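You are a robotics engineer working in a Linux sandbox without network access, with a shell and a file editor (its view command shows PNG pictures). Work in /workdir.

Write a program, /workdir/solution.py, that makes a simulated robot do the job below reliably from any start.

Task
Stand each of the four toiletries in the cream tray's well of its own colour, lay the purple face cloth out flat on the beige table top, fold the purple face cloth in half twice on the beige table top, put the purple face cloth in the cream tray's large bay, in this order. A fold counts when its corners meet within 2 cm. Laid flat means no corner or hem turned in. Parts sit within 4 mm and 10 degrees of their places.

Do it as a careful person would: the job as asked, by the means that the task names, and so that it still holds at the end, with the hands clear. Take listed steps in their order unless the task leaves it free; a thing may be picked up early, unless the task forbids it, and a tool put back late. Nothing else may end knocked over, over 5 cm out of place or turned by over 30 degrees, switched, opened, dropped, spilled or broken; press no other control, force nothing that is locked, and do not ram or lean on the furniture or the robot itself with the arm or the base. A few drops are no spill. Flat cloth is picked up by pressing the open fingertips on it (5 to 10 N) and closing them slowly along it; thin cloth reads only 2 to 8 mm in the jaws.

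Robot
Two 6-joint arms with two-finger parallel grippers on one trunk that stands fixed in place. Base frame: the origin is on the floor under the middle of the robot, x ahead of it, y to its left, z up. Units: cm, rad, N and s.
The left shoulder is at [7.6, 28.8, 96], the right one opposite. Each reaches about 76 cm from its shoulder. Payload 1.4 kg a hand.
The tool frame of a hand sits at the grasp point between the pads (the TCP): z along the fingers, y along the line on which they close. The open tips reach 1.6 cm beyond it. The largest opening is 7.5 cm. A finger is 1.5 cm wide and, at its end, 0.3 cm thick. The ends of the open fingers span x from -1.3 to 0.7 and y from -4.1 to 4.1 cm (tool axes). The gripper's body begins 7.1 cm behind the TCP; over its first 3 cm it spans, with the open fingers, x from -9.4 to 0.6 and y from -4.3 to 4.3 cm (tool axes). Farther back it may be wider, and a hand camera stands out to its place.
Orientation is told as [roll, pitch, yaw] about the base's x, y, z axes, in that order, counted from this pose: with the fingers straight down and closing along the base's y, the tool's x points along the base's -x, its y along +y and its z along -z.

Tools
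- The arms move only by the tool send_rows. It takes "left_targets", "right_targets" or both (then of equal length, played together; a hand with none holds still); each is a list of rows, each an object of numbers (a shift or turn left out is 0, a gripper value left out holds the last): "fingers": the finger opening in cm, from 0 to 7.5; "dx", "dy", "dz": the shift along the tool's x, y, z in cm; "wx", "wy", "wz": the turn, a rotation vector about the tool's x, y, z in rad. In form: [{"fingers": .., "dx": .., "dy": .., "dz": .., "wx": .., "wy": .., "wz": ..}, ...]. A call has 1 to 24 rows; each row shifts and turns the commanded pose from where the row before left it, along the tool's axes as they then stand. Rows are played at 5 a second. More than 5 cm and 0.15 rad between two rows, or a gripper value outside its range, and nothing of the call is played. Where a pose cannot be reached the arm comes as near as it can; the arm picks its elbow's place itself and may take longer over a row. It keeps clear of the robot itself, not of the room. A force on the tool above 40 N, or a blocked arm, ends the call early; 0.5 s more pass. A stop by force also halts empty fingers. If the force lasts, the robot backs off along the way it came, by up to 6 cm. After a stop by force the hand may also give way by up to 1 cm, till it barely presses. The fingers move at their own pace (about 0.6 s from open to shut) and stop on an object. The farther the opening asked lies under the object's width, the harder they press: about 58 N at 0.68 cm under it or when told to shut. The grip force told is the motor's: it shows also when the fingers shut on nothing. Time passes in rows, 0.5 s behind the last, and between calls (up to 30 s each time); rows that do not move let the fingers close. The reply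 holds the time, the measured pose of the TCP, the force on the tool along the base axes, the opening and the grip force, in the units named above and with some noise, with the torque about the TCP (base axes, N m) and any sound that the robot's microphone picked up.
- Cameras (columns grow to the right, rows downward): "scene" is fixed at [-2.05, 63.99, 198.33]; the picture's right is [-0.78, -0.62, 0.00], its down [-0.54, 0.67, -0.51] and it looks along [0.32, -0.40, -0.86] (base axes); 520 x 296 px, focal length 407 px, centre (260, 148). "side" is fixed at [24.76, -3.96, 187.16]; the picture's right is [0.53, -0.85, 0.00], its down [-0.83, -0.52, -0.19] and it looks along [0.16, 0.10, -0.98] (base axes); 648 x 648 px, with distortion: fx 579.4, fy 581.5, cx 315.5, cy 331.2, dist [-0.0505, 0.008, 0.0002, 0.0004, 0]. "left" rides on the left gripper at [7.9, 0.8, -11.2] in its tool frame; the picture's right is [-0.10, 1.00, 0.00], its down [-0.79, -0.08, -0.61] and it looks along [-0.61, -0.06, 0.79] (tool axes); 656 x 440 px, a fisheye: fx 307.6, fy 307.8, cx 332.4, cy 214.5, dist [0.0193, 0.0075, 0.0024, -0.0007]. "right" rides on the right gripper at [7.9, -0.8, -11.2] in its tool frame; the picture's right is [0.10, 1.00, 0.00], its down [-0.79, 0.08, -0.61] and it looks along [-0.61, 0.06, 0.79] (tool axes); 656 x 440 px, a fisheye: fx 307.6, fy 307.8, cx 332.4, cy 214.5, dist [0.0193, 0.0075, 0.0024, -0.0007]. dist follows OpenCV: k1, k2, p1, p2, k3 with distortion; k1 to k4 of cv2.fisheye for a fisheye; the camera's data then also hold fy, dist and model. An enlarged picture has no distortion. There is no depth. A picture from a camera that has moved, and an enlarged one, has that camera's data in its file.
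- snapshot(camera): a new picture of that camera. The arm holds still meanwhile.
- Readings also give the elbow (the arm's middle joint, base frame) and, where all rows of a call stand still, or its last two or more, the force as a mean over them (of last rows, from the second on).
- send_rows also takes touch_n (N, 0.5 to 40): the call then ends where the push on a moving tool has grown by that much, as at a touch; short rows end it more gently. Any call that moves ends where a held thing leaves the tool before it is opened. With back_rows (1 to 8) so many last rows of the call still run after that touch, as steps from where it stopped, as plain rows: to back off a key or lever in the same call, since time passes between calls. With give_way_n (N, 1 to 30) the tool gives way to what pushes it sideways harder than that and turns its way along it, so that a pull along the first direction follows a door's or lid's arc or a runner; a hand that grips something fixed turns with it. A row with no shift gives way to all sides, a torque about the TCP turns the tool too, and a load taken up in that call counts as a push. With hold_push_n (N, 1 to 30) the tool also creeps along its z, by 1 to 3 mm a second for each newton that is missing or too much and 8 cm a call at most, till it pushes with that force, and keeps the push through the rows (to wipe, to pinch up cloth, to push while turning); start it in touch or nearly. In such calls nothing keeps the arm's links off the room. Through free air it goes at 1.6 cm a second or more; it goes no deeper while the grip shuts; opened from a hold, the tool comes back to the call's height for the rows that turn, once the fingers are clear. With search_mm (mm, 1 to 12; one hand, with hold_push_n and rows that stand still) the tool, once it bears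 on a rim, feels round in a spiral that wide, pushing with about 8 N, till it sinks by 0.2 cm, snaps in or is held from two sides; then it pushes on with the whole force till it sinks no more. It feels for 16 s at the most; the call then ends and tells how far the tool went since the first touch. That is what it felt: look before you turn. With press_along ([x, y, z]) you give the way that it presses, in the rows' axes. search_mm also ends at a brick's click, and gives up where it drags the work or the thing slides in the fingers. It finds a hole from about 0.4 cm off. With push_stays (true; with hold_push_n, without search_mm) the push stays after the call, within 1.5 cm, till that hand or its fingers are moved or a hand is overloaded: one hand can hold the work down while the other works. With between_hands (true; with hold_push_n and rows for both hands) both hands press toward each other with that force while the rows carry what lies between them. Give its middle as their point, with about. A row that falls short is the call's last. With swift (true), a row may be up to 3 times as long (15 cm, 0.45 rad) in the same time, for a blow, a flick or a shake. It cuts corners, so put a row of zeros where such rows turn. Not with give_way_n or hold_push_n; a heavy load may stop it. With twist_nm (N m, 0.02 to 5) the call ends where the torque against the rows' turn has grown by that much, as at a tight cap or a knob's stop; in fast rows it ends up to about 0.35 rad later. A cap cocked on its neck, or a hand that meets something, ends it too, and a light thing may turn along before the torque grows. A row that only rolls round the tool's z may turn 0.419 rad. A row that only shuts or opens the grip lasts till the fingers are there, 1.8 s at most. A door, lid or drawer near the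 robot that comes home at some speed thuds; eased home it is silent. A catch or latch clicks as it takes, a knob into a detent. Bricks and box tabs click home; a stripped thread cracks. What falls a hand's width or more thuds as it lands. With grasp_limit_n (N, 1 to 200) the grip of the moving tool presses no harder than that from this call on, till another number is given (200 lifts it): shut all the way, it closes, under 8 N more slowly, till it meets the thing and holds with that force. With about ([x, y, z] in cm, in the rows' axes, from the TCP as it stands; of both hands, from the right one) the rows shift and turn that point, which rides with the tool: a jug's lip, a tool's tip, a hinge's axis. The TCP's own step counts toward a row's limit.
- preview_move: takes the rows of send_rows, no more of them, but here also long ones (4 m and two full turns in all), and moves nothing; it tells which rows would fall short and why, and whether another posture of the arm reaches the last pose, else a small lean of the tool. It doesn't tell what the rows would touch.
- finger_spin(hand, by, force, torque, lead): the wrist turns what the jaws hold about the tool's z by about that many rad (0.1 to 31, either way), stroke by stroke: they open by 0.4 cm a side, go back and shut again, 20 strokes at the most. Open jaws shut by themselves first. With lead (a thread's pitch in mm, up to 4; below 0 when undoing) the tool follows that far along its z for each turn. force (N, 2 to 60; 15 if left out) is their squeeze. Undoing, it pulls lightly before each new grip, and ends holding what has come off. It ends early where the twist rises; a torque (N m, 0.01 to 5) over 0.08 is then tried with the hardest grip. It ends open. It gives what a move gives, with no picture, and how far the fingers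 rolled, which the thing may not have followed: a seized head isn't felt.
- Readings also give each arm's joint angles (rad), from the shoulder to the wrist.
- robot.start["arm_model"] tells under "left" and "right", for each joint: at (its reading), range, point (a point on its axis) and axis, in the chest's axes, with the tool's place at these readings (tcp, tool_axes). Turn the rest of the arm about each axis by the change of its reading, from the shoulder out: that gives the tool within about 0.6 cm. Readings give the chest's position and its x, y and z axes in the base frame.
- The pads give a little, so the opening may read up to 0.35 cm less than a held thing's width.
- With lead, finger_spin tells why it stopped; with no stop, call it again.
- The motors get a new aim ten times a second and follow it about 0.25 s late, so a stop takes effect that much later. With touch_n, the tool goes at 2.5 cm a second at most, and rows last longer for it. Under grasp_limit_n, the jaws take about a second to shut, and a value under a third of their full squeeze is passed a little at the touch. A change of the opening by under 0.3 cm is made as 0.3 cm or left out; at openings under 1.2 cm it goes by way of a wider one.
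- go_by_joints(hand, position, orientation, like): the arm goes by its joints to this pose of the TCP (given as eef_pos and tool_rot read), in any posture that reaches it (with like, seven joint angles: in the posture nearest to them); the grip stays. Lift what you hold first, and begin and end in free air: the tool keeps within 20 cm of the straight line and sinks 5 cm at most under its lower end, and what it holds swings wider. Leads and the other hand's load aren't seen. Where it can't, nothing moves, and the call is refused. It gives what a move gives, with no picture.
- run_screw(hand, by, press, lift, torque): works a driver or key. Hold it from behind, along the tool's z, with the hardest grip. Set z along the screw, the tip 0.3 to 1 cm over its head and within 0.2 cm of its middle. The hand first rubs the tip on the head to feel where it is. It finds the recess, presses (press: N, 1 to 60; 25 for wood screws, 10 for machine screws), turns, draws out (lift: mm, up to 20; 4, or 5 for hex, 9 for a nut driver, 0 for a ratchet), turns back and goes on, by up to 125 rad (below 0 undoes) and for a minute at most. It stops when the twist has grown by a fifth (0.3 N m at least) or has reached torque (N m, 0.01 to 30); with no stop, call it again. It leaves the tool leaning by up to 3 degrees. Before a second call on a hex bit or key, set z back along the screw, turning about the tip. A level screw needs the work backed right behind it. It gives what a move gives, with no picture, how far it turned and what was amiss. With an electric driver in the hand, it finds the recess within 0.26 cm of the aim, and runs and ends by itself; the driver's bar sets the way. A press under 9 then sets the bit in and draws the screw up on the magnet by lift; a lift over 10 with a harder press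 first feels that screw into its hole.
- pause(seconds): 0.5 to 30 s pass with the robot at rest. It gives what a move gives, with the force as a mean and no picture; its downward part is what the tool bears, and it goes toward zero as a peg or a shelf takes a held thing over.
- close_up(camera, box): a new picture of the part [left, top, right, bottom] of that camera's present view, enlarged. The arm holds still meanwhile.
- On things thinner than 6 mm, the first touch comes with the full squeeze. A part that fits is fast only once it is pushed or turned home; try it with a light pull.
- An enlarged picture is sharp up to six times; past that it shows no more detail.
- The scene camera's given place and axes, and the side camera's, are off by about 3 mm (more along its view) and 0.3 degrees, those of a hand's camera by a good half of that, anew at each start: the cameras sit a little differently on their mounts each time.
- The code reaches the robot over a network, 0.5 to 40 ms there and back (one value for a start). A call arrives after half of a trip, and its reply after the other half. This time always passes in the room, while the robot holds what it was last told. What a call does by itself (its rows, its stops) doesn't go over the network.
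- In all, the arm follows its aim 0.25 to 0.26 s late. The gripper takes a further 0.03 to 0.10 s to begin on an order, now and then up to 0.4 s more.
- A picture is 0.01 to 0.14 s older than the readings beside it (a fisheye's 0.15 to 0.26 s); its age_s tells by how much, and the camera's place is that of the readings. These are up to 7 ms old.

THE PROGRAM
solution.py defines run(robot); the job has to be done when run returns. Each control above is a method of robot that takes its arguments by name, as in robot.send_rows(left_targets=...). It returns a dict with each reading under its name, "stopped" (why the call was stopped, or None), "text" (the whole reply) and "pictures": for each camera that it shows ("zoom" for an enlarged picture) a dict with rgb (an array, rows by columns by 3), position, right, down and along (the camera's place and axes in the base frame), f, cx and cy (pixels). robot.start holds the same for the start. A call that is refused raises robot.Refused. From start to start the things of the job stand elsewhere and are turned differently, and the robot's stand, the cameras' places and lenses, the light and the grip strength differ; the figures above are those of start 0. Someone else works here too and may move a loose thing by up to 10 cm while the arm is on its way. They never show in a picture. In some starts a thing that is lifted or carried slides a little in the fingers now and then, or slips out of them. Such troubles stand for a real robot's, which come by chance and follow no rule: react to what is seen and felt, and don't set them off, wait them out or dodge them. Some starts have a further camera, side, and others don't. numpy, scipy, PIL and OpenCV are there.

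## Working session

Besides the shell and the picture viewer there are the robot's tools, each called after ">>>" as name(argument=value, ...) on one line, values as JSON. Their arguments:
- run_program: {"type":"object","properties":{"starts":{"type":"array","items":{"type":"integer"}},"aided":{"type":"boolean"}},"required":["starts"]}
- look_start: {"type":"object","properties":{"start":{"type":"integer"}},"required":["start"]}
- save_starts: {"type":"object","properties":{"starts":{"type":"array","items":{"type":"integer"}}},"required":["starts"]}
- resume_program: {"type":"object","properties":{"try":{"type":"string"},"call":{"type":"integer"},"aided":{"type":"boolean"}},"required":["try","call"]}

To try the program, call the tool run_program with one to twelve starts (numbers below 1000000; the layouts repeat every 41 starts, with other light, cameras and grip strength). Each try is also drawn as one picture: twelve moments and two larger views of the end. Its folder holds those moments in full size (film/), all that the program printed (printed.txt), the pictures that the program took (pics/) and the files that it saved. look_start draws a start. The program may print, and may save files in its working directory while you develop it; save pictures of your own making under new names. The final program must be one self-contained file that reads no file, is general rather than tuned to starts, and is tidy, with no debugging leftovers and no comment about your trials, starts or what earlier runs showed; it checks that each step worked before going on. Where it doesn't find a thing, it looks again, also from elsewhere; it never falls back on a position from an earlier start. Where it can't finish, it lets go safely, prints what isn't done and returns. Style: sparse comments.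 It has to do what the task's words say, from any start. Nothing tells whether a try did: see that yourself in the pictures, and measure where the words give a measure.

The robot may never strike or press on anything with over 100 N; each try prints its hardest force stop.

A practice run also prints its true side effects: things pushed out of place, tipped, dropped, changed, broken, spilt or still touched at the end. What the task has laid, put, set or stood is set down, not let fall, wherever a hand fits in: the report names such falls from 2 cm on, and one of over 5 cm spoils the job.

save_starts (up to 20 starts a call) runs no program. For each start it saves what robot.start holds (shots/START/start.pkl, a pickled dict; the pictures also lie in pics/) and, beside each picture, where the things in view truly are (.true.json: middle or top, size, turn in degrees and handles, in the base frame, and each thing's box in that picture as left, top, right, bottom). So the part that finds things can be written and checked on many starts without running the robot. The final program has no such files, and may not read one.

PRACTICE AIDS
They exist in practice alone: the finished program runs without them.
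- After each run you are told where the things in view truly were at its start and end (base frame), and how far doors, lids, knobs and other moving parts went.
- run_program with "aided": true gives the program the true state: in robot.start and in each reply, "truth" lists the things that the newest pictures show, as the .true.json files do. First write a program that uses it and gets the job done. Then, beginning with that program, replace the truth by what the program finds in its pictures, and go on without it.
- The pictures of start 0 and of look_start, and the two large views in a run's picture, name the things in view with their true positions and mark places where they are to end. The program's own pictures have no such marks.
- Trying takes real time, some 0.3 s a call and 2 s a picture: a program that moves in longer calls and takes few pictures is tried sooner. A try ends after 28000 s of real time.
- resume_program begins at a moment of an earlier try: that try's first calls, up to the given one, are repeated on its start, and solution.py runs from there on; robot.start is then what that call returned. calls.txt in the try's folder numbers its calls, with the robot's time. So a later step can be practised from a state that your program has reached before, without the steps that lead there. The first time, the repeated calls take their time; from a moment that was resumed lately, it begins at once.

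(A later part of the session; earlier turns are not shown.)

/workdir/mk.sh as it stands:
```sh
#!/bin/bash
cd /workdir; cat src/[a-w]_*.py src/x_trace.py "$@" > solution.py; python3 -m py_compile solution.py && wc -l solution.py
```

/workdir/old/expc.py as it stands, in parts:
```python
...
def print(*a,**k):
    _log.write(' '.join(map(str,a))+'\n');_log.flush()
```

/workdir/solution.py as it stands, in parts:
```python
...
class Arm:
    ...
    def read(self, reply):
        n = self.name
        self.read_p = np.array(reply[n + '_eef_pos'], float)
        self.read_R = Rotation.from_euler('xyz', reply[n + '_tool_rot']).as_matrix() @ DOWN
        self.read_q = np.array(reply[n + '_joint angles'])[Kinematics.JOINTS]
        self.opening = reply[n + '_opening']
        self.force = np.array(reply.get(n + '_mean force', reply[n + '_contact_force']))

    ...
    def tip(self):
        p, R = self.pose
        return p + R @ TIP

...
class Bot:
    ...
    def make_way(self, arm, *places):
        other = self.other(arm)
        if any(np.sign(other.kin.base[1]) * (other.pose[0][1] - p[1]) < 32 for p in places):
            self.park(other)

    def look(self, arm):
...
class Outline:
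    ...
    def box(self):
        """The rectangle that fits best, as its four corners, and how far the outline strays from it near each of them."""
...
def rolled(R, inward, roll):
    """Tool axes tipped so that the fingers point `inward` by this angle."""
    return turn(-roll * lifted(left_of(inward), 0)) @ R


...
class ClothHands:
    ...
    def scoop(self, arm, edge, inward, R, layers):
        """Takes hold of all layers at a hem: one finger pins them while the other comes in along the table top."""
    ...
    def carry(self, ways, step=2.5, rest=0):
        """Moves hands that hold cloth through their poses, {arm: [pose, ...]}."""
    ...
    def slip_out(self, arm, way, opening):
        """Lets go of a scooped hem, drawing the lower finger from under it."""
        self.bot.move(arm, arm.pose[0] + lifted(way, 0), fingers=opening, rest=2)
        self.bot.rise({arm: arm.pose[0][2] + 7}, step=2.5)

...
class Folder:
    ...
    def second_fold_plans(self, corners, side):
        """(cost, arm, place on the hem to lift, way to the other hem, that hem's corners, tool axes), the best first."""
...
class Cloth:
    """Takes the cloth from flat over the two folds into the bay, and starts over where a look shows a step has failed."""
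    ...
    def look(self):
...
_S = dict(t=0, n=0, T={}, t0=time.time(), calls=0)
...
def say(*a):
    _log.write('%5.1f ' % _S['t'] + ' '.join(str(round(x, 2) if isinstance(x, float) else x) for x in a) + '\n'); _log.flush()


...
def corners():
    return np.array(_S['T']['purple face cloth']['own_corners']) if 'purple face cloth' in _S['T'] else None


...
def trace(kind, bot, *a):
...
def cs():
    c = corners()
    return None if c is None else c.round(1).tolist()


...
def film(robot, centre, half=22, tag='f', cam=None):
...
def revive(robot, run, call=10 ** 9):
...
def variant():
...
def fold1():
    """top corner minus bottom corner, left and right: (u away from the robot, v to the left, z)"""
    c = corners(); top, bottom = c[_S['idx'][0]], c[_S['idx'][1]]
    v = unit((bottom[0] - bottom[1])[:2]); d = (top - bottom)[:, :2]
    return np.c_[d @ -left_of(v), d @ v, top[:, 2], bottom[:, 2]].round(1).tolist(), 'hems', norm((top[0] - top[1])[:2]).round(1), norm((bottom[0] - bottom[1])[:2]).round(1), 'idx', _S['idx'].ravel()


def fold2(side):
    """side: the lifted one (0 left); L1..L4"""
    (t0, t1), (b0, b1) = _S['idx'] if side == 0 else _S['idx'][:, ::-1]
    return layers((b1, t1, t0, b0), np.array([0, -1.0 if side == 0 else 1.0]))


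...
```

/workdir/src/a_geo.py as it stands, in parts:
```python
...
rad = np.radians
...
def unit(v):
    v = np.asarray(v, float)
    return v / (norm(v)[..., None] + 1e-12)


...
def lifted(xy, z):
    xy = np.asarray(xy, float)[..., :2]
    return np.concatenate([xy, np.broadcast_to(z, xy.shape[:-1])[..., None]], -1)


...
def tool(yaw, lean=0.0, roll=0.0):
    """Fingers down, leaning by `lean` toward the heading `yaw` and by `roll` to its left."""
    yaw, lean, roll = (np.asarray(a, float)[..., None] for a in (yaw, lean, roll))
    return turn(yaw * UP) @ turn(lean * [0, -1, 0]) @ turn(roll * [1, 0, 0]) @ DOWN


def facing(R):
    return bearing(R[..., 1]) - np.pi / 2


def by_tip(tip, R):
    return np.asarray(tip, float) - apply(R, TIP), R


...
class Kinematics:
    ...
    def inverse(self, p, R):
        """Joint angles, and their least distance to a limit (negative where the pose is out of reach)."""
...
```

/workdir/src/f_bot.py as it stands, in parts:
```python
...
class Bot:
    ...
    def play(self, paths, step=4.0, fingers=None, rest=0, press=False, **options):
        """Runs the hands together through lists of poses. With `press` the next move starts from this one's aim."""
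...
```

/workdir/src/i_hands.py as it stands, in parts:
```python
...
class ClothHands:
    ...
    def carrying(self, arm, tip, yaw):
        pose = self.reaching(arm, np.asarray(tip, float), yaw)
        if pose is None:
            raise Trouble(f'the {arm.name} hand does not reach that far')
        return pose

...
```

```bash
cd /workdir; for d in runs/043_* runs/044_*; do echo $d; grep " MID\| F1" $d/log.txt | sed 's/view.*//; s/idx.*//; s/sides//' | cut -c1-150; done | head -90
```

```text
runs/043_start10
 85.2  MID [('l', 'aim', 0.13, 'tip', -0.11, -1.7, 7.5), ('r', 'aim', 0.09, 'tip', -0.07, 1.7, 7.46)]  [29.6  29.31] z [74.5 74.3 75.  74.3] 
 90.8  MID [('l', 'aim', 0.13, 'tip', 0.17, -1.9, 0.35), ('r', 'aim', 0.09, 'tip', 0.16, 2.1, 0.35)]  [26.1  26.01] z [74.5 74.3 75.  74.3] 
104.2 F1 67 (4.5, 0, 77) [[-1.2, 0.4, 74.7, 74.3], [-0.9, 0.1, 75.0, 74.5]] hems 29.7 29.4 
381.6  MID [('l', 'aim', -0.37, 'tip', -0.23, -1.7, 7.5), ('r', 'aim', -0.31, 'tip', -0.18, 1.7, 7.47)]  [28.91 29.03] z [75.2 74.6 74.3 74.3] 
390.7  MID [('l', 'aim', -0.37, 'tip', -0.28, -1.9, 0.67), ('r', 'aim', -0.31, 'tip', -0.09, 1.9, 0.38)]  [26.11 26.13] z [75.2 74.6 74.3 74.3] 
403.7 F1 241 (4.5, -0.6, 76) [[-2.0, 0.4, 75.0, 74.5], [-2.1, 0.7, 74.9, 74.3]] hems 29.5 29.8 
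runs/043_start11
 84.6  MID [('l', 'aim', -0.03, 'tip', 0.27, -1.9, 7.5), ('r', 'aim', -0.44, 'tip', -0.43, 2.0, 7.5)]  [28.78 29.12] z [74.3 74.3 74.4 74.8] 
 93.7  MID [('l', 'aim', -0.03, 'tip', -0.29, -1.9, 0.37), ('r', 'aim', -0.44, 'tip', -0.33, 1.9, 0.47)]  [26.35 25.94] z [74.3 74.3 74.4 74.9] 
107.6 F1 59 (3.5, -0.6, 76) [[-1.6, -0.2, 74.3, 74.5], [-1.2, 0.1, 74.3, 74.3]] hems 29.4 29.7 
runs/043_start13
102.8  MID [('l', 'aim', 0.39, 'tip', 0.45, -2.0, 7.5), ('r', 'aim', 0.15, 'tip', 0.13, 1.8, 7.5)]  [29.1  29.42] z [74.4 74.3 75.5 74.3] 
111.9  MID [('l', 'aim', 0.39, 'tip', 0.41, -2.2, 0.57), ('r', 'aim', 0.15, 'tip', 0.14, 2.0, 0.36)]  [26.2  26.33] z [74.4 74.3 75.4 74.3] 
126.1 F1 74 (3.5, 0, 77) [[-1.5, 0.3, 74.8, 74.3], [-1.4, -0.0, 74.6, 74.6]] hems 29.9 29.6 
284.7  MID [('l', 'aim', 0.26, 'tip', -0.13, -2.4, 7.48), ('r', 'aim', 0.42, 'tip', 0.31, 1.5, 7.5)]  [29.28 29.51] z [75.  74.8 74.7 74.3] 
293.8  MID [('l', 'aim', 0.26, 'tip', 0.26, -2.0, 0.34), ('r', 'aim', 0.42, 'tip', 0.45, 2.0, 0.57)]  [26.62 26.21] z [74.8 74.8 74.7 74.3] 
307.7 F1 184 (3.5, 0, 76) [[-1.0, 0.2, 75.5, 74.4], [-1.4, 0.6, 75.4, 74.3]] hems 29.1 29.4 
runs/043_start35
 87.6  MID [('l', 'aim', 1.11, 'tip', 1.72, -1.7, 7.5), ('r', 'aim', 1.31, 'tip', 1.2, 1.9, 7.48)]  [29.34 29.2 ] z [75.1 74.5 74.9 74.3] 
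 96.7  MID [('l', 'aim', 1.11, 'tip', 1.36, -2.1, 0.44), ('r', 'aim', 1.31, 'tip', 1.32, 2.1, 0.44)]  [26.21 26.3 ] z [75.1 74.6 74.9 74.3] 
110.7 F1 59 (3.5, 0.6, 76) [[-3.8, -0.4, 74.6, 74.3], [-3.7, -0.4, 74.3, 74.3]] hems 29.6 29.6 
240.9  MID [('l', 'aim', 0.75, 'tip', 1.25, -2.0, 7.5), ('r', 'aim', 0.52, 'tip', 0.71, 1.8, 7.5)]  [29.   29.22] z [74.4 74.9 74.7 74.6] 
249.9  MID [('l', 'aim', 0.75, 'tip', 0.8, -2.2, 0.44), ('r', 'aim', 0.52, 'tip', 0.25, 1.7, 0.64)]  [25.2 26.1] z [74.5 74.9 74.7 74.7] 
263.8 F1 155 (4.5, 0, 77) [[-1.6, -0.1, 75.0, 74.3], [-1.3, -0.0, 74.7, 74.3]] hems 29.7 29.8 
374.1  MID [('l', 'aim', -0.05, 'tip', 0.05, -1.7, 7.48), ('r', 'aim', 0.16, 'tip', 0.22, 1.8, 7.5)]  [29.16 29.2 ] z [74.3 74.3 74.4 74.4] 
383.2  MID [('l', 'aim', -0.05, 'tip', 0.04, -1.9, 0.35), ('r', 'aim', 0.16, 'tip', 0.04, 1.9, 0.57)]  [26.03 25.91] z [74.3 74.3 74.4 74.4] 
397.1 F1 225 (4.5, 0, 76) [[-2.1, 0.5, 74.4, 74.3], [-1.9, 0.0, 74.6, 74.5]] hems 29.8 29.3 
runs/043_start36
 82.7  MID [('l', 'aim', 0.59, 'tip', 0.67, -1.6, 7.5), ('r', 'aim', 0.27, 'tip', 0.4, 1.3, 7.46)]  [29.   29.32] z [74.3 74.3 74.5 74.8] 
 92.1  MID [('l', 'aim', 0.59, 'tip', 1.03, -2.2, 0.36), ('r', 'aim', 0.27, 'tip', 0.51, 1.7, 0.83)]  [26.32 25.9 ] z [74.3 74.3 74.5 74.9] 
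106.6 F1 59 (4.5, 0, 76) [[-5.1, -1.5, 74.3, 74.3], [-1.7, -1.2, 74.3, 74.3]] hems 29.7 29.8 
286.9  MID [('l', 'aim', 0.21, 'tip', 1.0, -2.2, 7.5), ('r', 'aim', 0.21, 'tip', 0.23, 1.7, 7.48)]  [29.31 29.2 ] z [74.3 74.3 74.3 74.3] 
296.3  MID [('l', 'aim', 0.21, 'tip', 0.24, -1.9, 0.5), ('r', 'aim', 0.21, 'tip', 0.15, 2.0, 0.57)]  [26.21 26.2 ] z [74.3 74.3 74.3 74.3] 
311.7 F1 170 (3.5, 0, 77) [[-1.2, 0.1, 74.8, 74.3], [-0.7, 0.1, 75.0, 74.5]] hems 29.5 29.5 
runs/043_start47
107.8  MID [('l', 'aim', 0.06, 'tip', 0.08, -1.9, 7.5), ('r', 'aim', 0.55, 'tip', 0.78, 2.0, 7.46)]  [29.3  29.21] z [75.4 74.7 74.5 74.4] 
117.0  MID [('l', 'aim', 0.06, 'tip', -0.2, -1.9, 0.59), ('r', 'aim', 0.55, 'tip', 0.44, 2.1, 0.59)]  [25.71 26.8 ] z [75.3 74.5 74.6 74.4] 
130.5 F1 71 (3.5, 0, 76) [[-2.3, -0.9, 75.2, 74.4], [-0.9, -0.5, 75.1, 74.3]] hems 29.5 29.8 
runs/044_start54
119.3  MID [('l', 'aim', 0.78, 'tip', 1.05, -2.2, 7.5), ('r', 'aim', -0.87, 'tip', -0.9, 1.5, 7.5)]  [29.42 29.41] z [74.3 74.4 74.4 74.7] 
128.4  MID [('l', 'aim', 0.78, 'tip', 0.92, -2.1, 0.34), ('r', 'aim', -0.87, 'tip', -0.84, 1.9, 0.5)]  [24.41 26.52] z [74.3 74.3 74.4 74.7] 
142.1 F1 71 (3.5, (0.2, -1.3), 77) [[-4.8, -1.4, 74.3, 75.0], [-1.3, -1.2, 74.5, 74.3]] hems 29.5 29.5 
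327.2  MID [('l', 'aim', -0.96, 'tip', -1.09, -1.6, 7.48), ('r', 'aim', -0.72, 'tip', -0.83, 1.7, 7.5)]  [29.45 29.4 ] z [74.3 74.3 74.3 74.4] 
352.8  MID [('l', 'aim', -0.69, 'tip', -0.92, -1.8, 7.5), ('r', 'aim', -0.68, 'tip', -0.78, 1.6, 7.5)]  [28.62 28.6 ] z [74.3 74.4 74.3 74.5] 
361.9  MID [('l', 'aim', -0.69, 'tip', -0.44, -2.1, 0.59), ('r', 'aim', -0.68, 'tip', -0.59, 1.9, 0.19)]  [26.32 26.6 ] z [74.3 74.3 74.3 74.5] 
376.4 F1 197 (3.5, (-1.0, -1.0), 77) [[-1.5, 0.1, 74.4, 74.4], [-0.8, -0.4, 74.7, 74.3]] hems 29.9 29.4 
runs/044_start76
101.3  MID [('l', 'aim', -0.23, 'tip', 0.01, -1.5, 7.45), ('r', 'aim', -0.11, 'tip', 0.18, 2.2, 7.51)]  [29.4  29.21] z [75.2 74.5 75.  74.3] 
105.9  MID [('l', 'aim', -0.23, 'tip', 0.03, -2.0, 0.36), ('r', 'aim', -0.11, 'tip', -0.18, 2.1, 0.36)]  [26.3  26.41] z [75.2 74.6 74.9 74.3] 
120.0 F1 69 (3.5, (-0.7, -0.7), 77) [[-0.9, 0.2, 75.4, 74.3], [-1.4, 0.2, 74.5, 74.3]] hems 29.7 29.7 
190.8  MID [('l', 'aim', 0.84, 'tip', 0.96, -2.2, 7.51), ('r', 'aim', 0.91, 'tip', 1.2, 1.7, 7.51)]  [28.54 28.8 ] z [74.3 74.4 74.3 75.2] 
195.4  MID [('l', 'aim', 0.84, 'tip', 1.48, -2.3, 0.4), ('r', 'aim', 0.91, 'tip', 1.13, 1.9, 0.38)]  [26.71 24.52] z [74.4 74.5 74.3 75.3] 
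209.7 F1 119 (3.5, (0.2, 0.2), 80) [[-4.5, -0.4, 74.3, 74.3], [-3.4, -1.3, 74.3, 74.3]] hems 29.8 28.9 
284.1  MID [('l', 'aim', 0.7, 'tip', 0.83, -1.9, 7.45), ('r', 'aim', -0.56, 'tip', -0.44, 2.1, 7.51)]  [29.02 29.5 ] z [74.9 74.5 74.5 74.5] 
293.3  MID [('l', 'aim', 0.7, 'tip', 1.04, -2.3, 0.59), ('r', 'aim', -0.56, 'tip', -0.16, 2.1, 0.61)]  [26.51 25.92] z [74.9 74.5 74.5 74.5] 
307.3 F1 169 (3.5, (0.2, -1.2), 77) [[-2.3, -1.9, 74.8, 74.5], [0.5, -1.8, 74.7, 74.3]] hems 29.8 29.8 
runs/044_start77
 76.5  MID [('l', 'aim', 0.47, 'tip', 0.66, -1.7, 7.46), ('r', 'aim', -0.79, 'tip', -0.77, 1.8, 7.49)]  [28.88 29.31] z [74.3 74.3 74.5 74.9] 
 85.6  MID [('l', 'aim', 0.47, 'tip', 0.8, -2.0, 0.33), ('r', 'aim', -0.79, 'tip', -0.55, 1.9, 0.36)]  [23.81 26.51] z [74.3 74.3 74.5 74.7] 
 99.8 F1 56 (2.9, (0.2, -0.8), 77) [[-3.0, -0.7, 74.3, 74.3], [-1.3, -0.5, 74.3, 74.3]] hems 29.5 29.6 
runs/044_start88
150.3  MID [('l', 'aim', -1.39, 'tip', -1.25, -1.4, 7.46), ('r', 'aim', 0.84, 'tip', 0.94, 1.9, 7.49)]  [29.3  29.22] z [74.3 74.5 74.3 74.4] 
154.9  MID [('l', 'aim', -1.39, 'tip', -1.67, -2.0, 0.38), ('r', 'aim', 0.84, 'tip', 1.08, 2.2, 0.38)]  [26.3 24.8] z [74.3 74.6 74.3 74.5] 
168.7 F1 92 (3.5, (-1.6, 0.2), 77) [[1.8, 2.2, 74.3, 74.6], [-4.3, 3.2, 74.5, 74.6]] hems 29.3 29.7 
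324.2  MID [('l', 'aim', 0.31, 'tip', 0.03, -2.1, 7.46), ('r', 'aim', -0.99, 'tip', -0.93, 1.7, 7.46)]  [29.12 29.58] z [74.3 74.5 75.7 74.4] 
333.3  MID [('l', 'aim', 0.31, 'tip', 0.14, -2.1, 0.38), ('r', 'aim', -0.99, 'tip', -1.03, 2.0, 0.61)]  [25.84 26.11] z [74.3 74.5 75.6 74.3] 
347.3 F1 191 (4.5, (0.2, -1.0), 77) [[-2.1, -1.5, 74.3, 74.3], [0.6, -1.4, 74.8, 74.3]] hems 29.6 29.6 
runs/044_start92
235.6  MID [('l', 'aim', -0.0, 'tip', -0.29, -1.7, 7.5), ('r', 'aim', 0.3, 'tip', 0.29, 2.4, 7.47)]  [29.41 28.92] z [74.3 74.4 74.7 74.3] 
244.7  MID [('l', 'aim', -0.0, 'tip', -0.07, -2.0, 0.48), ('r', 'aim', 0.3, 'tip', 0.42, 2.4, 0.36)]  [26.33 26.13] z [74.3 74.4 74.7 74.3] 
258.2 F1 140 (3.5, (0.2, 0.2), 78.5) [[-1.2, 0.4, 74.5, 74.3], [-1.4, 0.7, 75.2, 74.8]] hems 29.5 29.8 
292.4  MID [('l', 'aim', -1.02, 'tip', -0.76, -2.4, 7.44), ('r', 'aim', 0.66, 'tip', 0.79, 1.9, 7.47)]  [29.2  29.12] z [74.4 74.6 74.3 74.3] 
302.2  MID [('l', 'aim', -1.02, 'tip', -0.78, -2.3, 0.33), ('r', 'aim', 0.66, 'tip', 0.58, 2.1, 0.57)]  [25.  26.5] z [74.5 74.7 74.3 74.3] 
315.9 F1 173 (3.5, (-1.3, 0.2), 77) [[1.6, 0.8, 75.2, 74.5], [-1.1, 1.2, 75.3, 74.7]] hems 29.6 29.8 
358.1  MID [('l', 'aim', 0.55, 'tip', 0.82, -2.3, 7.5), ('r', 'aim', -0.25, 'tip', -0.0, 1.9, 7.5)]  [29.61 29.58] z [74.4 74.4 74.3 74.3] 
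362.7  MID [('l', 'aim', 0.55, 'tip', 0.62, -2.2, 0.33), ('r', 'aim', -0.25, 'tip', -0.09, 1.9, 0.36)]  [24.11 26.52] z [74.5 74.4 74.3 74.3] 
376.4 F1 206 (3.5, (0.2, -0.8), 78) [[-2.5, -1.4, 74.7, 74.4], [-0.4, -0.8, 75.0, 74.5]] hems 29.5 30.0 
runs/044_start93
 80.4  MID [('l', 'aim', 0.54, 'tip', 0.59, -1.8, 7.46), ('r', 'aim', -0.42, 'tip', -0.27, 2.0, 7.5)]  [29.21 29.3 ] z [74.3 74.9 75.  74.3] 
 85.6  MID [('l', 'aim', 0.54, 'tip', 0.59, -2.1, 0.22), ('r', 'aim', -0.42, 'tip', -0.19, 2.1, 0.37)]  [27.7 26.4] z [74.3 74.6 75.  74.3] 
 99.4 F1 55 (3.5, (0.2, -1.0), 77) [[-5.5, -2.3, 74.3, 74.4], [-1.6, -2.3, 74.3, 74.3]] hems 29.9 29.6 
136.6  MID [('l', 'aim', -0.44, 'tip', -0.22, -1.9, 7.46), ('r', 'aim', 0.67, 'tip', 0.78, 2.1, 7.48)]  [29.4  29.22] z [74.3 74.3 74.6 74.3] 
145.8  MID [('l', 'aim', -0.44, 'tip', -0.12, -2.3, 0.48), ('r', 'aim', 0.67, 'tip', 0.81, 2.2, 0.43)]  [26.5 24.6] z [74.4 74.3 74.6 74.3] 
160.5 F1 88 (3.5, (-0.7, 0.2), 78) [[-1.6, 0.8, 74.4, 74.3], [-3.8, 1.0, 74.3, 74.4]] hems 29.7 29.8 
340.6  MID [('l', 'aim', 0.43, 'tip', 0.26, -2.1, 7.46), ('r', 'aim', -0.53, 'tip', -0.51, 1.7, 7.5)]  [29.71 29.11] z [74.3 74.6 74.3 74.7] 
381.9  MID [('l', 'aim', 0.75, 'tip', 0.88, -2.0, 7.5), ('r', 'aim', -0.27, 'tip', -0.12, 1.6, 7.5)]  [28.5  29.63] z [74.4 74.6 74.3 74.5] 
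387.5  MID [('l', 'aim', 0.75, 'tip', 0.92, -2.3, 0.32), ('r', 'aim', -0.27, 'tip', -0.07, 1.7, 0.37)]  [26.41 26.5 ] z [74.3 74.7 74.3 74.6] 
401.9 F1 221 (3.5, (0.2, -1.0), 77) [[-3.1, -0.6, 74.4, 74.4], [-1.1, -0.2, 75.0, 74.4]] hems 29.5 29.8 
```

```bash
cd /workdir; cp -r src old/src_ctx11_under; cat > src/y_lab.py <<'E'


def run(robot):
    bot = revive(robot, '044_start76', 69); k = variant()
    _S['idx'] = np.array([[3, 2], [0, 1]])
    cloth = Cloth(bot, corners()[:, :2].mean(0) + [7, 0]); hands, folder = cloth.hands, cloth.folder
    rho = rad([35, 0, 50][k])
    try:
        o = cloth.look(); side = 0
        say('F1', *fold1())
        _, arm, edge, way, end, R = folder.second_fold_plans(o.box()[0], side)[0]
        bot.make_way(arm, edge, end[0])
        hands.scoop(arm, edge, way, R, 2)
        along = unit(end[1] - end[0]); grip = end[0] + folder.GRIP * along - 4 * way

        def pose(s, z, roll):
            axes = rolled(tool(facing(R), np.arange(0, 1.0, 0.03)), way, roll)
            p, axes = by_tip(lifted(grip - s * way, z), axes)
            q, margin = arm.kin.inverse(p, axes); good = (margin > 0.16) & (q[:, 2] > 0.8)
            say('pose', s, z, good.any(), good.argmax() * 0.03)
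            return p[good.argmax()], axes[good.argmax()]

        s0 = (grip - arm.tip[:2]) @ way
        hands.carry({arm: [pose(s0 - 0.5, 78, 0.2), pose(s0 - 5, 88, 0), pose(8, 98, -rho / 2), pose(-2, 104.5, -rho)]}, rest=4)
        film(robot, grip - [6, 0], 22, cam='scene'); say('HANG', arm.tip, cs())
        hands.carry({arm: [pose(s, z, -rho) for s, z in ((0, 100), (6, 93.5), (12, 88))]}, rest=2)
        film(robot, grip - [0, 0], 22, cam='scene'); say('TRAIL', arm.tip, cs(), fold2(0))
        hands.carry({arm: [pose(10, 85.5, -rho), pose(8, 83, -rho)]}, rest=2)
        bot.look(arm); say('BACK', arm.tip, cs(), fold2(0))
        c = corners()[:, :2]; lower = c[1]
        grip = lower + (folder.GRIP + (c[2] - c[1]) @ along / 2 - 1.0) * along
        low = min(rho, rad(25))
        hands.carry({arm: [pose(5.6, 80, -low), pose(5.6, 76.8, -low)]}, rest=2)
        bot.look(arm); say('PLACED', arm.tip, cs(), fold2(0))
        hands.slip_out(arm, 3 * way, 6.0)
        bot.look(arm); say('F2', cs(), fold2(0))
        film(robot, grip - 5 * way, 14, cam='scene')
    except Exception as e:
        trace('trouble', None, e)
    print(_S['t'], _S['calls'], round(time.time() - _S['t0']))
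E
rm -rf view/lock*; ./mk.sh src/y_lab.py; python3 -c "import ast;ast.parse(open('solution.py').read())"; cat src/a_geo.py | sed -n 1,100p
```

```text
2594 solution.py
"""Packs the shower kit: four toiletries into their wells, then the face cloth flat, folded twice and into the bay."""
import collections
import itertools
import math

import cv2
import numpy as np
from scipy import ndimage
from scipy.spatial.transform import Rotation

TABLE_Z = 74.0
TABLE_SIZE = np.array([80.0, 122.0])
FLOOR_Z = 74.4
RIM_Z = 77.4
RING_Z = 76.15
KIT_HALF = np.array([14.5, 16.0])
BAY_X = -4.3
WELL_X = 10.0
RED_HALF = 8.0
LEAFLET_HALF = np.array([9.7, 21.0])
LEAFLET_HEIGHT = 26.5
LEAFLET_SLOPE = 0.48
CLOTH_SIDE = 29.5
PLATE = (17.0, 47.0, 85.0)  # the robot's stand reaches this far ahead, aside and up

# colour: radius, height, place of its well across the cream tray
TOILETRIES = {'pink': (2.5, 5.0, -3.85), 'green': (1.4, 7.4, -11.55),
              'orange': (1.75, 9.9, 3.85), 'blue': (2.1, 10.9, 11.55)}

DOWN = np.diag([-1.0, 1.0, -1.0])
UP = np.array([0.0, 0.0, 1.0])
TIP = np.array([-0.3, 0.0, 1.6])
CAMERA = np.array([7.9, 0.0, -11.2])
rad = np.radians


def norm(v):
    return np.linalg.norm(v, axis=-1)


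def unit(v):
    v = np.asarray(v, float)
    return v / (norm(v)[..., None] + 1e-12)


def wrap(angle, period=2 * np.pi):
    return (angle + period / 2) % period - period / 2


def bearing(v):
    return np.arctan2(v[..., 1], v[..., 0])


def toward(angle):
    return np.stack([np.cos(angle), np.sin(angle)], -1)


def left_of(v):
    return np.stack([-v[..., 1], v[..., 0]], -1)


def lifted(xy, z):
    xy = np.asarray(xy, float)[..., :2]
    return np.concatenate([xy, np.broadcast_to(z, xy.shape[:-1])[..., None]], -1)


def placed(pose, xy):
    """Points of a frame (x, y, yaw) in the base frame."""
    xy, u = np.asarray(xy, float), toward(pose[2])
    return pose[:2] + xy[..., :1] * u + xy[..., 1:2] * left_of(u)


def within(pose, xy):
    d, u = np.asarray(xy, float)[..., :2] - pose[:2], toward(pose[2])
    return np.stack([d @ u, d @ left_of(u)], -1)


def box_distance(xy, half):
    d = np.abs(xy) - half
    return norm(np.maximum(d, 0)) + np.minimum(d.max(-1), 0)


def turn(vec):
    vec = np.asarray(vec, float)
    return Rotation.from_rotvec(vec.reshape(-1, 3)).as_matrix().reshape(vec.shape + (3,))


def rotvec(R):
    return Rotation.from_matrix(R.reshape(-1, 3, 3)).as_rotvec().reshape(R.shape[:-1])


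def flipped(R):
    return np.swapaxes(R, -1, -2)


def apply(R, v):
    return (R @ np.asarray(v, float)[..., None])[..., 0]


def tool(yaw, lean=0.0, roll=0.0):
```

>>> resume_program(try="044_start76", call=69, aided=true)

```text
start 76: the program ran to its end; ended at 150 s after 27 calls; force stops 0; side effects: none; picture: runs/052_start76/film.png
truly, at the start (base frame, cm): cream shower kit tray middle [39.2, 40.5, 75.7], turned -92.0 degrees; shower gel bottle middle [36.5, -30.9, 79.8], turned -109.0 degrees; shampoo bottle middle [39.0, -23.3, 79.3], turned -109.0 degrees; hand cream jar middle [31.4, -20.8, 76.9], turned -109.0 degrees; deodorant stick middle [28.9, -28.3, 78.1], turned -109.0 degrees; purple face cloth middle [58.8, -30.9, 75.8], its own corners [[58.9, -29.1, 74.3], [70.1, -24.6, 74.3], [53.0, -39.1, 74.3], [43.4, -26.6, 74.4]], 40% lying open; beige table top top [59.5, 18.0, 74.0], turned -90.0 degrees; cream tray's large bay top [39.4, 44.8, 74.4], turned -92.0 degrees; red toiletry tray middle [34.0, -25.8, 74.6], turned -109.0 degrees; glass cleaner spray middle [42.8, -59.0, 99.0], turned -6.0 degrees; glass cleaner trigger middle [39.4, -58.6, 108.2], turned to -0.0 degrees (shut 0.0, open 20.0); sanitiser trigger middle [52.4, -57.8, 108.2], turned to -0.0 degrees (shut 0.0, open 20.0); sanitiser spray middle [55.8, -58.1, 99.0], turned -5.0 degrees
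truly, at the end (base frame, cm): cream shower kit tray middle [39.2, 40.5, 75.7], turned -92.0 degrees; shower gel bottle middle [36.5, -30.9, 79.8], turned -109.0 degrees; shampoo bottle middle [39.0, -23.3, 79.3], turned -109.0 degrees; hand cream jar middle [31.4, -20.8, 76.9], turned -109.0 degrees; deodorant stick middle [28.9, -28.3, 78.1], turned -109.0 degrees; purple face cloth middle [41.3, 2.0, 75.2], its own corners [[34.6, 1.2, 79.7], [33.6, -5.2, 74.3], [32.4, -4.7, 74.6], [36.6, -2.1, 75.5]], 29% lying open; beige table top top [59.5, 18.0, 74.0], turned -90.0 degrees; cream tray's large bay top [39.4, 44.8, 74.4], turned -92.0 degrees; red toiletry tray middle [34.0, -25.8, 74.6], turned -109.0 degrees; glass cleaner trigger middle [39.4, -58.6, 108.2], turned to -0.0 degrees (shut 0.0, open 20.0); glass cleaner spray middle [42.8, -59.0, 99.0], turned -6.0 degrees; descaler spray middle [43.4, -68.5, 99.0], turned 13.0 degrees; sanitiser trigger middle [52.4, -57.8, 108.2], turned to -0.0 degrees (shut 0.0, open 20.0); sanitiser spray middle [55.8, -58.1, 99.0], turned -5.0 degrees; leaflet middle [76.5, 20.6, 87.3], turned -84.0 degrees; toilet gel bottle middle [44.7, -78.9, 97.4], turned 15.0 degrees
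truly, parts that move: glass cleaner trigger turns from 0 (shut) to 20 (open) degrees: -0 at the start, -0 to -0 on the way, -0 at the end; sanitiser trigger turns from 0 (shut) to 20 (open) degrees: -0 at the start, -0 to -0 on the way, -0 at the end; descaler trigger turns from 0 (shut) to 20 (open) degrees: -0 at the start, -0 to -0 on the way, -0 at the end
149.9 27 140
```

```bash
cd /workdir; grep -v "send\| look\|FILM\|pose" runs/052_start76/log.txt | cut -c1-330; cat dev/sheet.py | head -20; ls runs/052_start76/*.png
```

```text
122.0 OUTLINE 1 seen 1.0 area 0.55 open 0.5 [[33.0, 19.6, 74.3], [33.9, -10.1, 74.3], [32.5, -9.9, 74.5], [32.1, 19.8, 75.4]] call 3
122.0 F1 [[-0.9, 0.2, 75.4, 74.3], [-1.4, 0.2, 74.5, 74.3]] hems 29.7 29.7 idx [3 2 0 1]
133.6  SCOOP left 0.49 shift -0.02 facing 0 lean 0 [-2.  3. 11.] [[34.9, 19.2, 75.6], [33.8, -9.0, 74.3], [32.4, -8.8, 74.4], [34.9, 17.9, 78.9]]
139.4 HANG [39.57  0.94 98.49] [[34.6, 2.4, 98.3], [33.6, -5.3, 74.3], [32.3, -4.6, 74.4], [37.6, -3.8, 96.7]]
142.2 TRAIL [39.66  6.02 88.2 ] [[35.4, 9.2, 88.5], [33.6, -5.2, 74.3], [32.4, -4.7, 74.5], [38.5, 2.2, 85.4]] ('L1', [33.6, -5.2, 74.3], 'L2..4', [[-1.2, -0.5, 74.5], [4.9, -7.4, 85.4], [1.8, -14.4, 88.5]], 'spread', 14.5)
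144.0 BACK [39.66  2.16 82.88] [[35.5, 5.3, 83.8], [33.6, -5.2, 74.3], [32.4, -4.7, 74.5], [38.7, -0.9, 79.5]] ('L1', [33.6, -5.2, 74.3], 'L2..4', [[-1.2, -0.5, 74.5], [5.1, -4.3, 79.5], [1.9, -10.5, 83.8]], 'spread', 10.7)
146.5 PLACED [39.25  1.17 77.12] [[35.9, 1.3, 79.6], [33.6, -5.2, 74.3], [32.4, -4.7, 74.5], [36.9, -1.9, 76.1]] ('L1', [33.6, -5.2, 74.3], 'L2..4', [[-1.2, -0.5, 74.5], [3.3, -3.3, 76.1], [2.3, -6.5, 79.6]], 'spread', 6.9)
149.9 F2 [[34.6, 1.2, 79.7], [33.6, -5.2, 74.3], [32.4, -4.7, 74.6], [36.6, -2.1, 75.5]] ('L1', [33.6, -5.2, 74.3], 'L2..4', [[-1.2, -0.5, 74.6], [3.0, -3.1, 75.5], [1.0, -6.4, 79.7]], 'spread', 6.5)
import sys,cv2,numpy as np,glob
def sheet(ims,cols,out,sc=1,labels=None):
    ims=[cv2.resize(i,None,fx=sc,fy=sc,interpolation=cv2.INTER_AREA) if sc!=1 else i.copy() for i in ims]
    H=max(i.shape[0] for i in ims);W=max(i.shape[1] for i in ims)
    o=np.zeros((H*((len(ims)+cols-1)//cols),W*cols,3),np.uint8)
    for k,i in enumerate(ims):
        if labels: cv2.putText(i,str(labels[k]),(3,14),0,0.5,(0,255,255),1)
        o[k//cols*H:k//cols*H+i.shape[0],k%cols*W:k%cols*W+i.shape[1]]=i
    cv2.imwrite(out,o)
if __name__=='__main__':
    cols,sc=int(sys.argv[1]),float(sys.argv[2]);fs=sys.argv[3:]
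    sheet([cv2.imread(f) for f in fs],cols,'/workdir/view/m.png',sc,[f.split('/')[-1][:-4] for f in fs])
runs/052_start76/c01_o.png
runs/052_start76/c02_f.png
runs/052_start76/c03_f.png
runs/052_start76/c04_f.png
runs/052_start76/film.png
```

```bash
cd /workdir; grep "pose\|send" runs/052_start76/log.txt | cut -c1-200 | tail -22; python3 dev/sheet.py 3 1 runs/052_start76/c0[234]_f.png
```

```text
133.6   send 10 [('l', 3, [39.09, 17.42, 75.85], 0.49, [-2.0, 3.0, 11.0])] 
133.6 pose 22.51 78 True 0.0
133.6 pose 18.01 88 True 0.0
133.6 pose 8 98 True 0.54
133.6 pose -2 104.5 False 0.0
137.2   send 11 [('l', 23, [38.54, 0.55, 99.67], 0.43, [-5.0, 9.0, -5.0])] row 15 (row 15: joint 4 at its end (1 is at the shoulder); short by 1.4 cm and 0.07 rad)
137.9   send 12 [('l', 9, [38.55, 0.54, 99.71], 0.43, [-1.0, 2.0, -2.0])] row 1 (row 1: joint 4 at its end (1 is at the shoulder); short by 2.2 cm and 0.122 rad)
138.7   send 13 [('l', 9, [38.55, 0.54, 99.71], 0.43, [-0.0, 1.0, -2.0])] row 1 (row 1: joint 4 at its end (1 is at the shoulder); short by 2.3 cm and 0.122 rad)
139.4   send 14 [('l', 9, [38.55, 0.54, 99.7], 0.43, [-1.0, 2.0, -2.0])] row 1 (row 1: joint 4 at its end (1 is at the shoulder); short by 2.2 cm and 0.122 rad)
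139.4 pose 0 100 False 0.0
139.4 pose 6 93.5 True 0.75
139.4 pose 12 88 True 0.45
140.3   send 17 [('l', 17, [38.56, 0.5, 99.62], 0.43, [-1.0, 3.0, -1.0])] row 1 (row 1: joint 4 at its end (1 is at the shoulder); short by 1.5 cm and 0.105 rad)
142.2   send 18 [('l', 7, [38.71, 5.27, 89.28], 0.4, [-1.0, 0.0, 1.0])] 
142.2 pose 10 85.5 True 0.45
142.2 pose 8 83 True 0.48
144.0   send 20 [('l', 6, [38.78, 1.53, 84.07], 0.4, [-2.0, 5.0, 0.0])] 
144.0 pose 5.6 80 True 0.27
144.0 pose 5.6 76.8 True 0.24
146.5   send 22 [('l', 6, [38.62, 0.56, 78.5], 0.4, [-2.0, 2.0, 1.0])] 
148.2   send 24 [('l', 3, [38.83, -1.95, 78.68], 6.01, [-4.0, 7.0, 1.0])] 
149.9   send 25 [('l', 5, [38.23, -1.23, 85.31], 6.01, [6.0, -9.0, 1.0])] 
```

View /workdir/view/m.png

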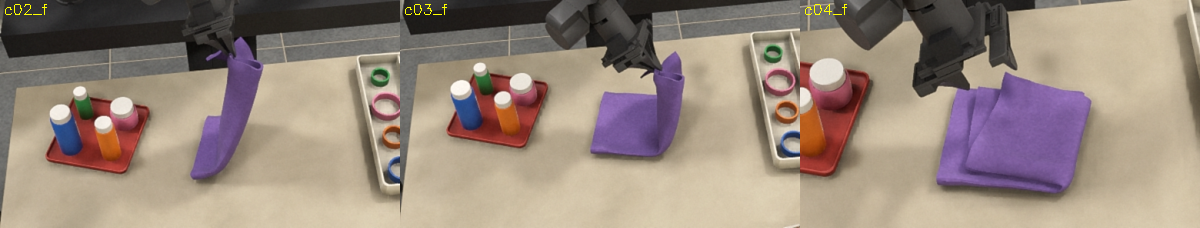

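```bash
cd /workdir; python3 - <<'E'
s=open('src/y_lab.py').read()
a=s.index("        def pose(s, z, roll):"); b=s.index("        s0 =")
s=s[:a]+'''        def pose(s, z, roll):
            return hands.carrying(arm, lifted(grip - s * way, z), facing(R))

'''+s[b:]
s=s.replace("pose(8, 98, -rho / 2), pose(-2, 104.5, -rho)]}, rest=4)","pose(12, 98, 0), pose(6, 107, 0)]}, rest=4)\n        say('HANG0', arm.tip, cs())\n        bot.play({arm: [pose(6, z, 0) for z in (102, 107, 102, 107)] + [pose(0, 106, 0)]}, step=5.0 - 0.1, rest=5)")
s=s.replace("((0, 100), (6, 93.5), (12, 88))","((1, 102), (3, 99), (8, 93.5), (13, 88))")
s=s.replace("grip = lower + (folder.GRIP + (c[2] - c[1]) @ along / 2 - 1.0) * along","grip = lower + (folder.GRIP + (c[2] - c[1]) @ along / 2 - 1.4) * along")
s=s.replace("pose(5.6, 80, -low), pose(5.6, 76.8, -low)","pose(4.0, 80, -low), pose(4.0, 76.8, -low)")
open('src/y_lab.py','w').write(s)
E
./mk.sh src/y_lab.py
```

```text
2592 solution.py
```

>>> resume_program(try="044_start76", call=69, aided=true)

```text
start 76: the program ran to its end; ended at 152 s after 24 calls; force stops 0; side effects: none; picture: runs/053_start76/film.png
truly, at the start (base frame, cm): cream shower kit tray middle [39.2, 40.5, 75.7], turned -92.0 degrees; shower gel bottle middle [36.5, -30.9, 79.8], turned -109.0 degrees; shampoo bottle middle [39.0, -23.3, 79.3], turned -109.0 degrees; hand cream jar middle [31.4, -20.8, 76.9], turned -109.0 degrees; deodorant stick middle [28.9, -28.3, 78.1], turned -109.0 degrees; purple face cloth middle [58.8, -30.9, 75.8], its own corners [[58.9, -29.1, 74.3], [70.1, -24.6, 74.3], [53.0, -39.1, 74.3], [43.4, -26.6, 74.4]], 40% lying open; beige table top top [59.5, 18.0, 74.0], turned -90.0 degrees; cream tray's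 large bay top [39.4, 44.8, 74.4], turned -92.0 degrees; red toiletry tray middle [34.0, -25.8, 74.6], turned -109.0 degrees; glass cleaner spray middle [42.8, -59.0, 99.0], turned -6.0 degrees; glass cleaner trigger middle [39.4, -58.6, 108.2], turned to -0.0 degrees (shut 0.0, open 20.0); sanitiser trigger middle [52.4, -57.8, 108.2], turned to -0.0 degrees (shut 0.0, open 20.0); sanitiser spray middle [55.8, -58.1, 99.0], turned -5.0 degrees
truly, at the end (base frame, cm): cream shower kit tray middle [39.2, 40.5, 75.7], turned -92.0 degrees; shower gel bottle middle [36.5, -30.9, 79.8], turned -109.0 degrees; shampoo bottle middle [39.0, -23.3, 79.3], turned -109.0 degrees; hand cream jar middle [31.4, -20.8, 76.9], turned -109.0 degrees; deodorant stick middle [28.9, -28.3, 78.1], turned -109.0 degrees; purple face cloth middle [39.2, -0.9, 75.3], its own corners [[35.8, -3.6, 77.8], [36.4, -1.9, 74.2], [31.8, -6.7, 74.3], [36.3, -7.2, 76.8]], 31% lying open; beige table top top [59.5, 18.0, 74.0], turned -90.0 degrees; cream tray's large bay top [39.4, 44.8, 74.4], turned -92.0 degrees; red toiletry tray middle [34.0, -25.8, 74.6], turned -109.0 degrees; glass cleaner trigger middle [39.4, -58.6, 108.2], turned to -0.0 degrees (shut 0.0, open 20.0); glass cleaner spray middle [42.8, -59.0, 99.0], turned -6.0 degrees; descaler spray middle [43.4, -68.5, 99.0], turned 13.0 degrees; sanitiser trigger middle [52.4, -57.8, 108.2], turned to -0.0 degrees (shut 0.0, open 20.0); sanitiser spray middle [55.8, -58.1, 99.0], turned -5.0 degrees; leaflet middle [76.5, 20.6, 87.3], turned -84.0 degrees; toilet gel bottle middle [44.7, -78.9, 97.4], turned 15.0 degrees
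truly, parts that move: glass cleaner trigger turns from 0 (shut) to 20 (open) degrees: -0 at the start, -0 to -0 on the way, -0 at the end; sanitiser trigger turns from 0 (shut) to 20 (open) degrees: -0 at the start, -0 to -0 on the way, -0 at the end; descaler trigger turns from 0 (shut) to 20 (open) degrees: -0 at the start, -0 to -0 on the way, -0 at the end
151.4 24 120
```

```bash
cd /workdir; grep -v "send\| look\|FILM\|pose" runs/053_start76/log.txt | cut -c1-330; python3 dev/sheet.py 3 1 runs/053_start76/c0[234]_f.png
```

```text
122.0 OUTLINE 1 seen 1.0 area 0.55 open 0.5 [[33.0, 19.6, 74.3], [33.9, -10.1, 74.3], [32.5, -9.9, 74.5], [32.1, 19.8, 75.4]] call 3
122.0 F1 [[-0.9, 0.2, 75.4, 74.3], [-1.4, 0.2, 74.5, 74.3]] hems 29.7 29.7 idx [3 2 0 1]
133.5  SCOOP left 0.7 shift 0.0 facing 0 lean 0 [ 1.  2. 11.] [[34.8, 18.8, 75.6], [33.8, -9.3, 74.3], [32.4, -9.1, 74.4], [34.4, 17.7, 78.4]]
138.4 HANG0 [ 39.82   0.32 106.54] [[35.2, 1.9, 106.7], [36.5, 2.3, 77.6], [33.2, -0.6, 79.2], [37.4, -4.3, 107.5]]
142.0 HANG [ 39.81  -5.59 105.72] [[35.2, -3.9, 105.7], [36.0, -5.8, 76.6], [32.9, -7.9, 78.4], [37.9, -10.1, 106.6]]
145.1 TRAIL [39.77  6.46 88.26] [[34.7, 7.3, 89.3], [36.4, -1.9, 74.3], [31.8, -6.7, 74.3], [37.6, 1.6, 89.1]] ('L1', [36.4, -1.9, 74.3], 'L2..4', [[-4.6, 4.8, 74.3], [1.2, -3.5, 89.1], [-1.7, -9.2, 89.3]], 'spread', 14.3)
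146.8 BACK [39.61  1.6  83.11] [[35.1, 2.9, 84.7], [36.4, -1.9, 74.3], [31.8, -6.7, 74.3], [37.7, -3.1, 83.5]] ('L1', [36.4, -1.9, 74.3], 'L2..4', [[-4.6, 4.8, 74.3], [1.3, 1.2, 83.5], [-1.3, -4.8, 84.7]], 'spread', 10.2)
148.8 PLACED [40.02  1.22 77.42] [[35.8, 2.7, 79.6], [36.4, -1.9, 74.2], [31.8, -6.7, 74.3], [38.5, -3.3, 79.1]] ('L1', [36.4, -1.9, 74.2], 'L2..4', [[-4.6, 4.8, 74.3], [2.1, 1.4, 79.1], [-0.6, -4.6, 79.6]], 'spread', 10.2)
151.4 F2 [[35.8, -3.6, 77.8], [36.4, -1.9, 74.2], [31.8, -6.7, 74.3], [36.3, -7.2, 76.8]] ('L1', [36.4, -1.9, 74.2], 'L2..4', [[-4.6, 4.8, 74.3], [-0.1, 5.3, 76.8], [-0.6, 1.7, 77.8]], 'spread', 6.6)
```

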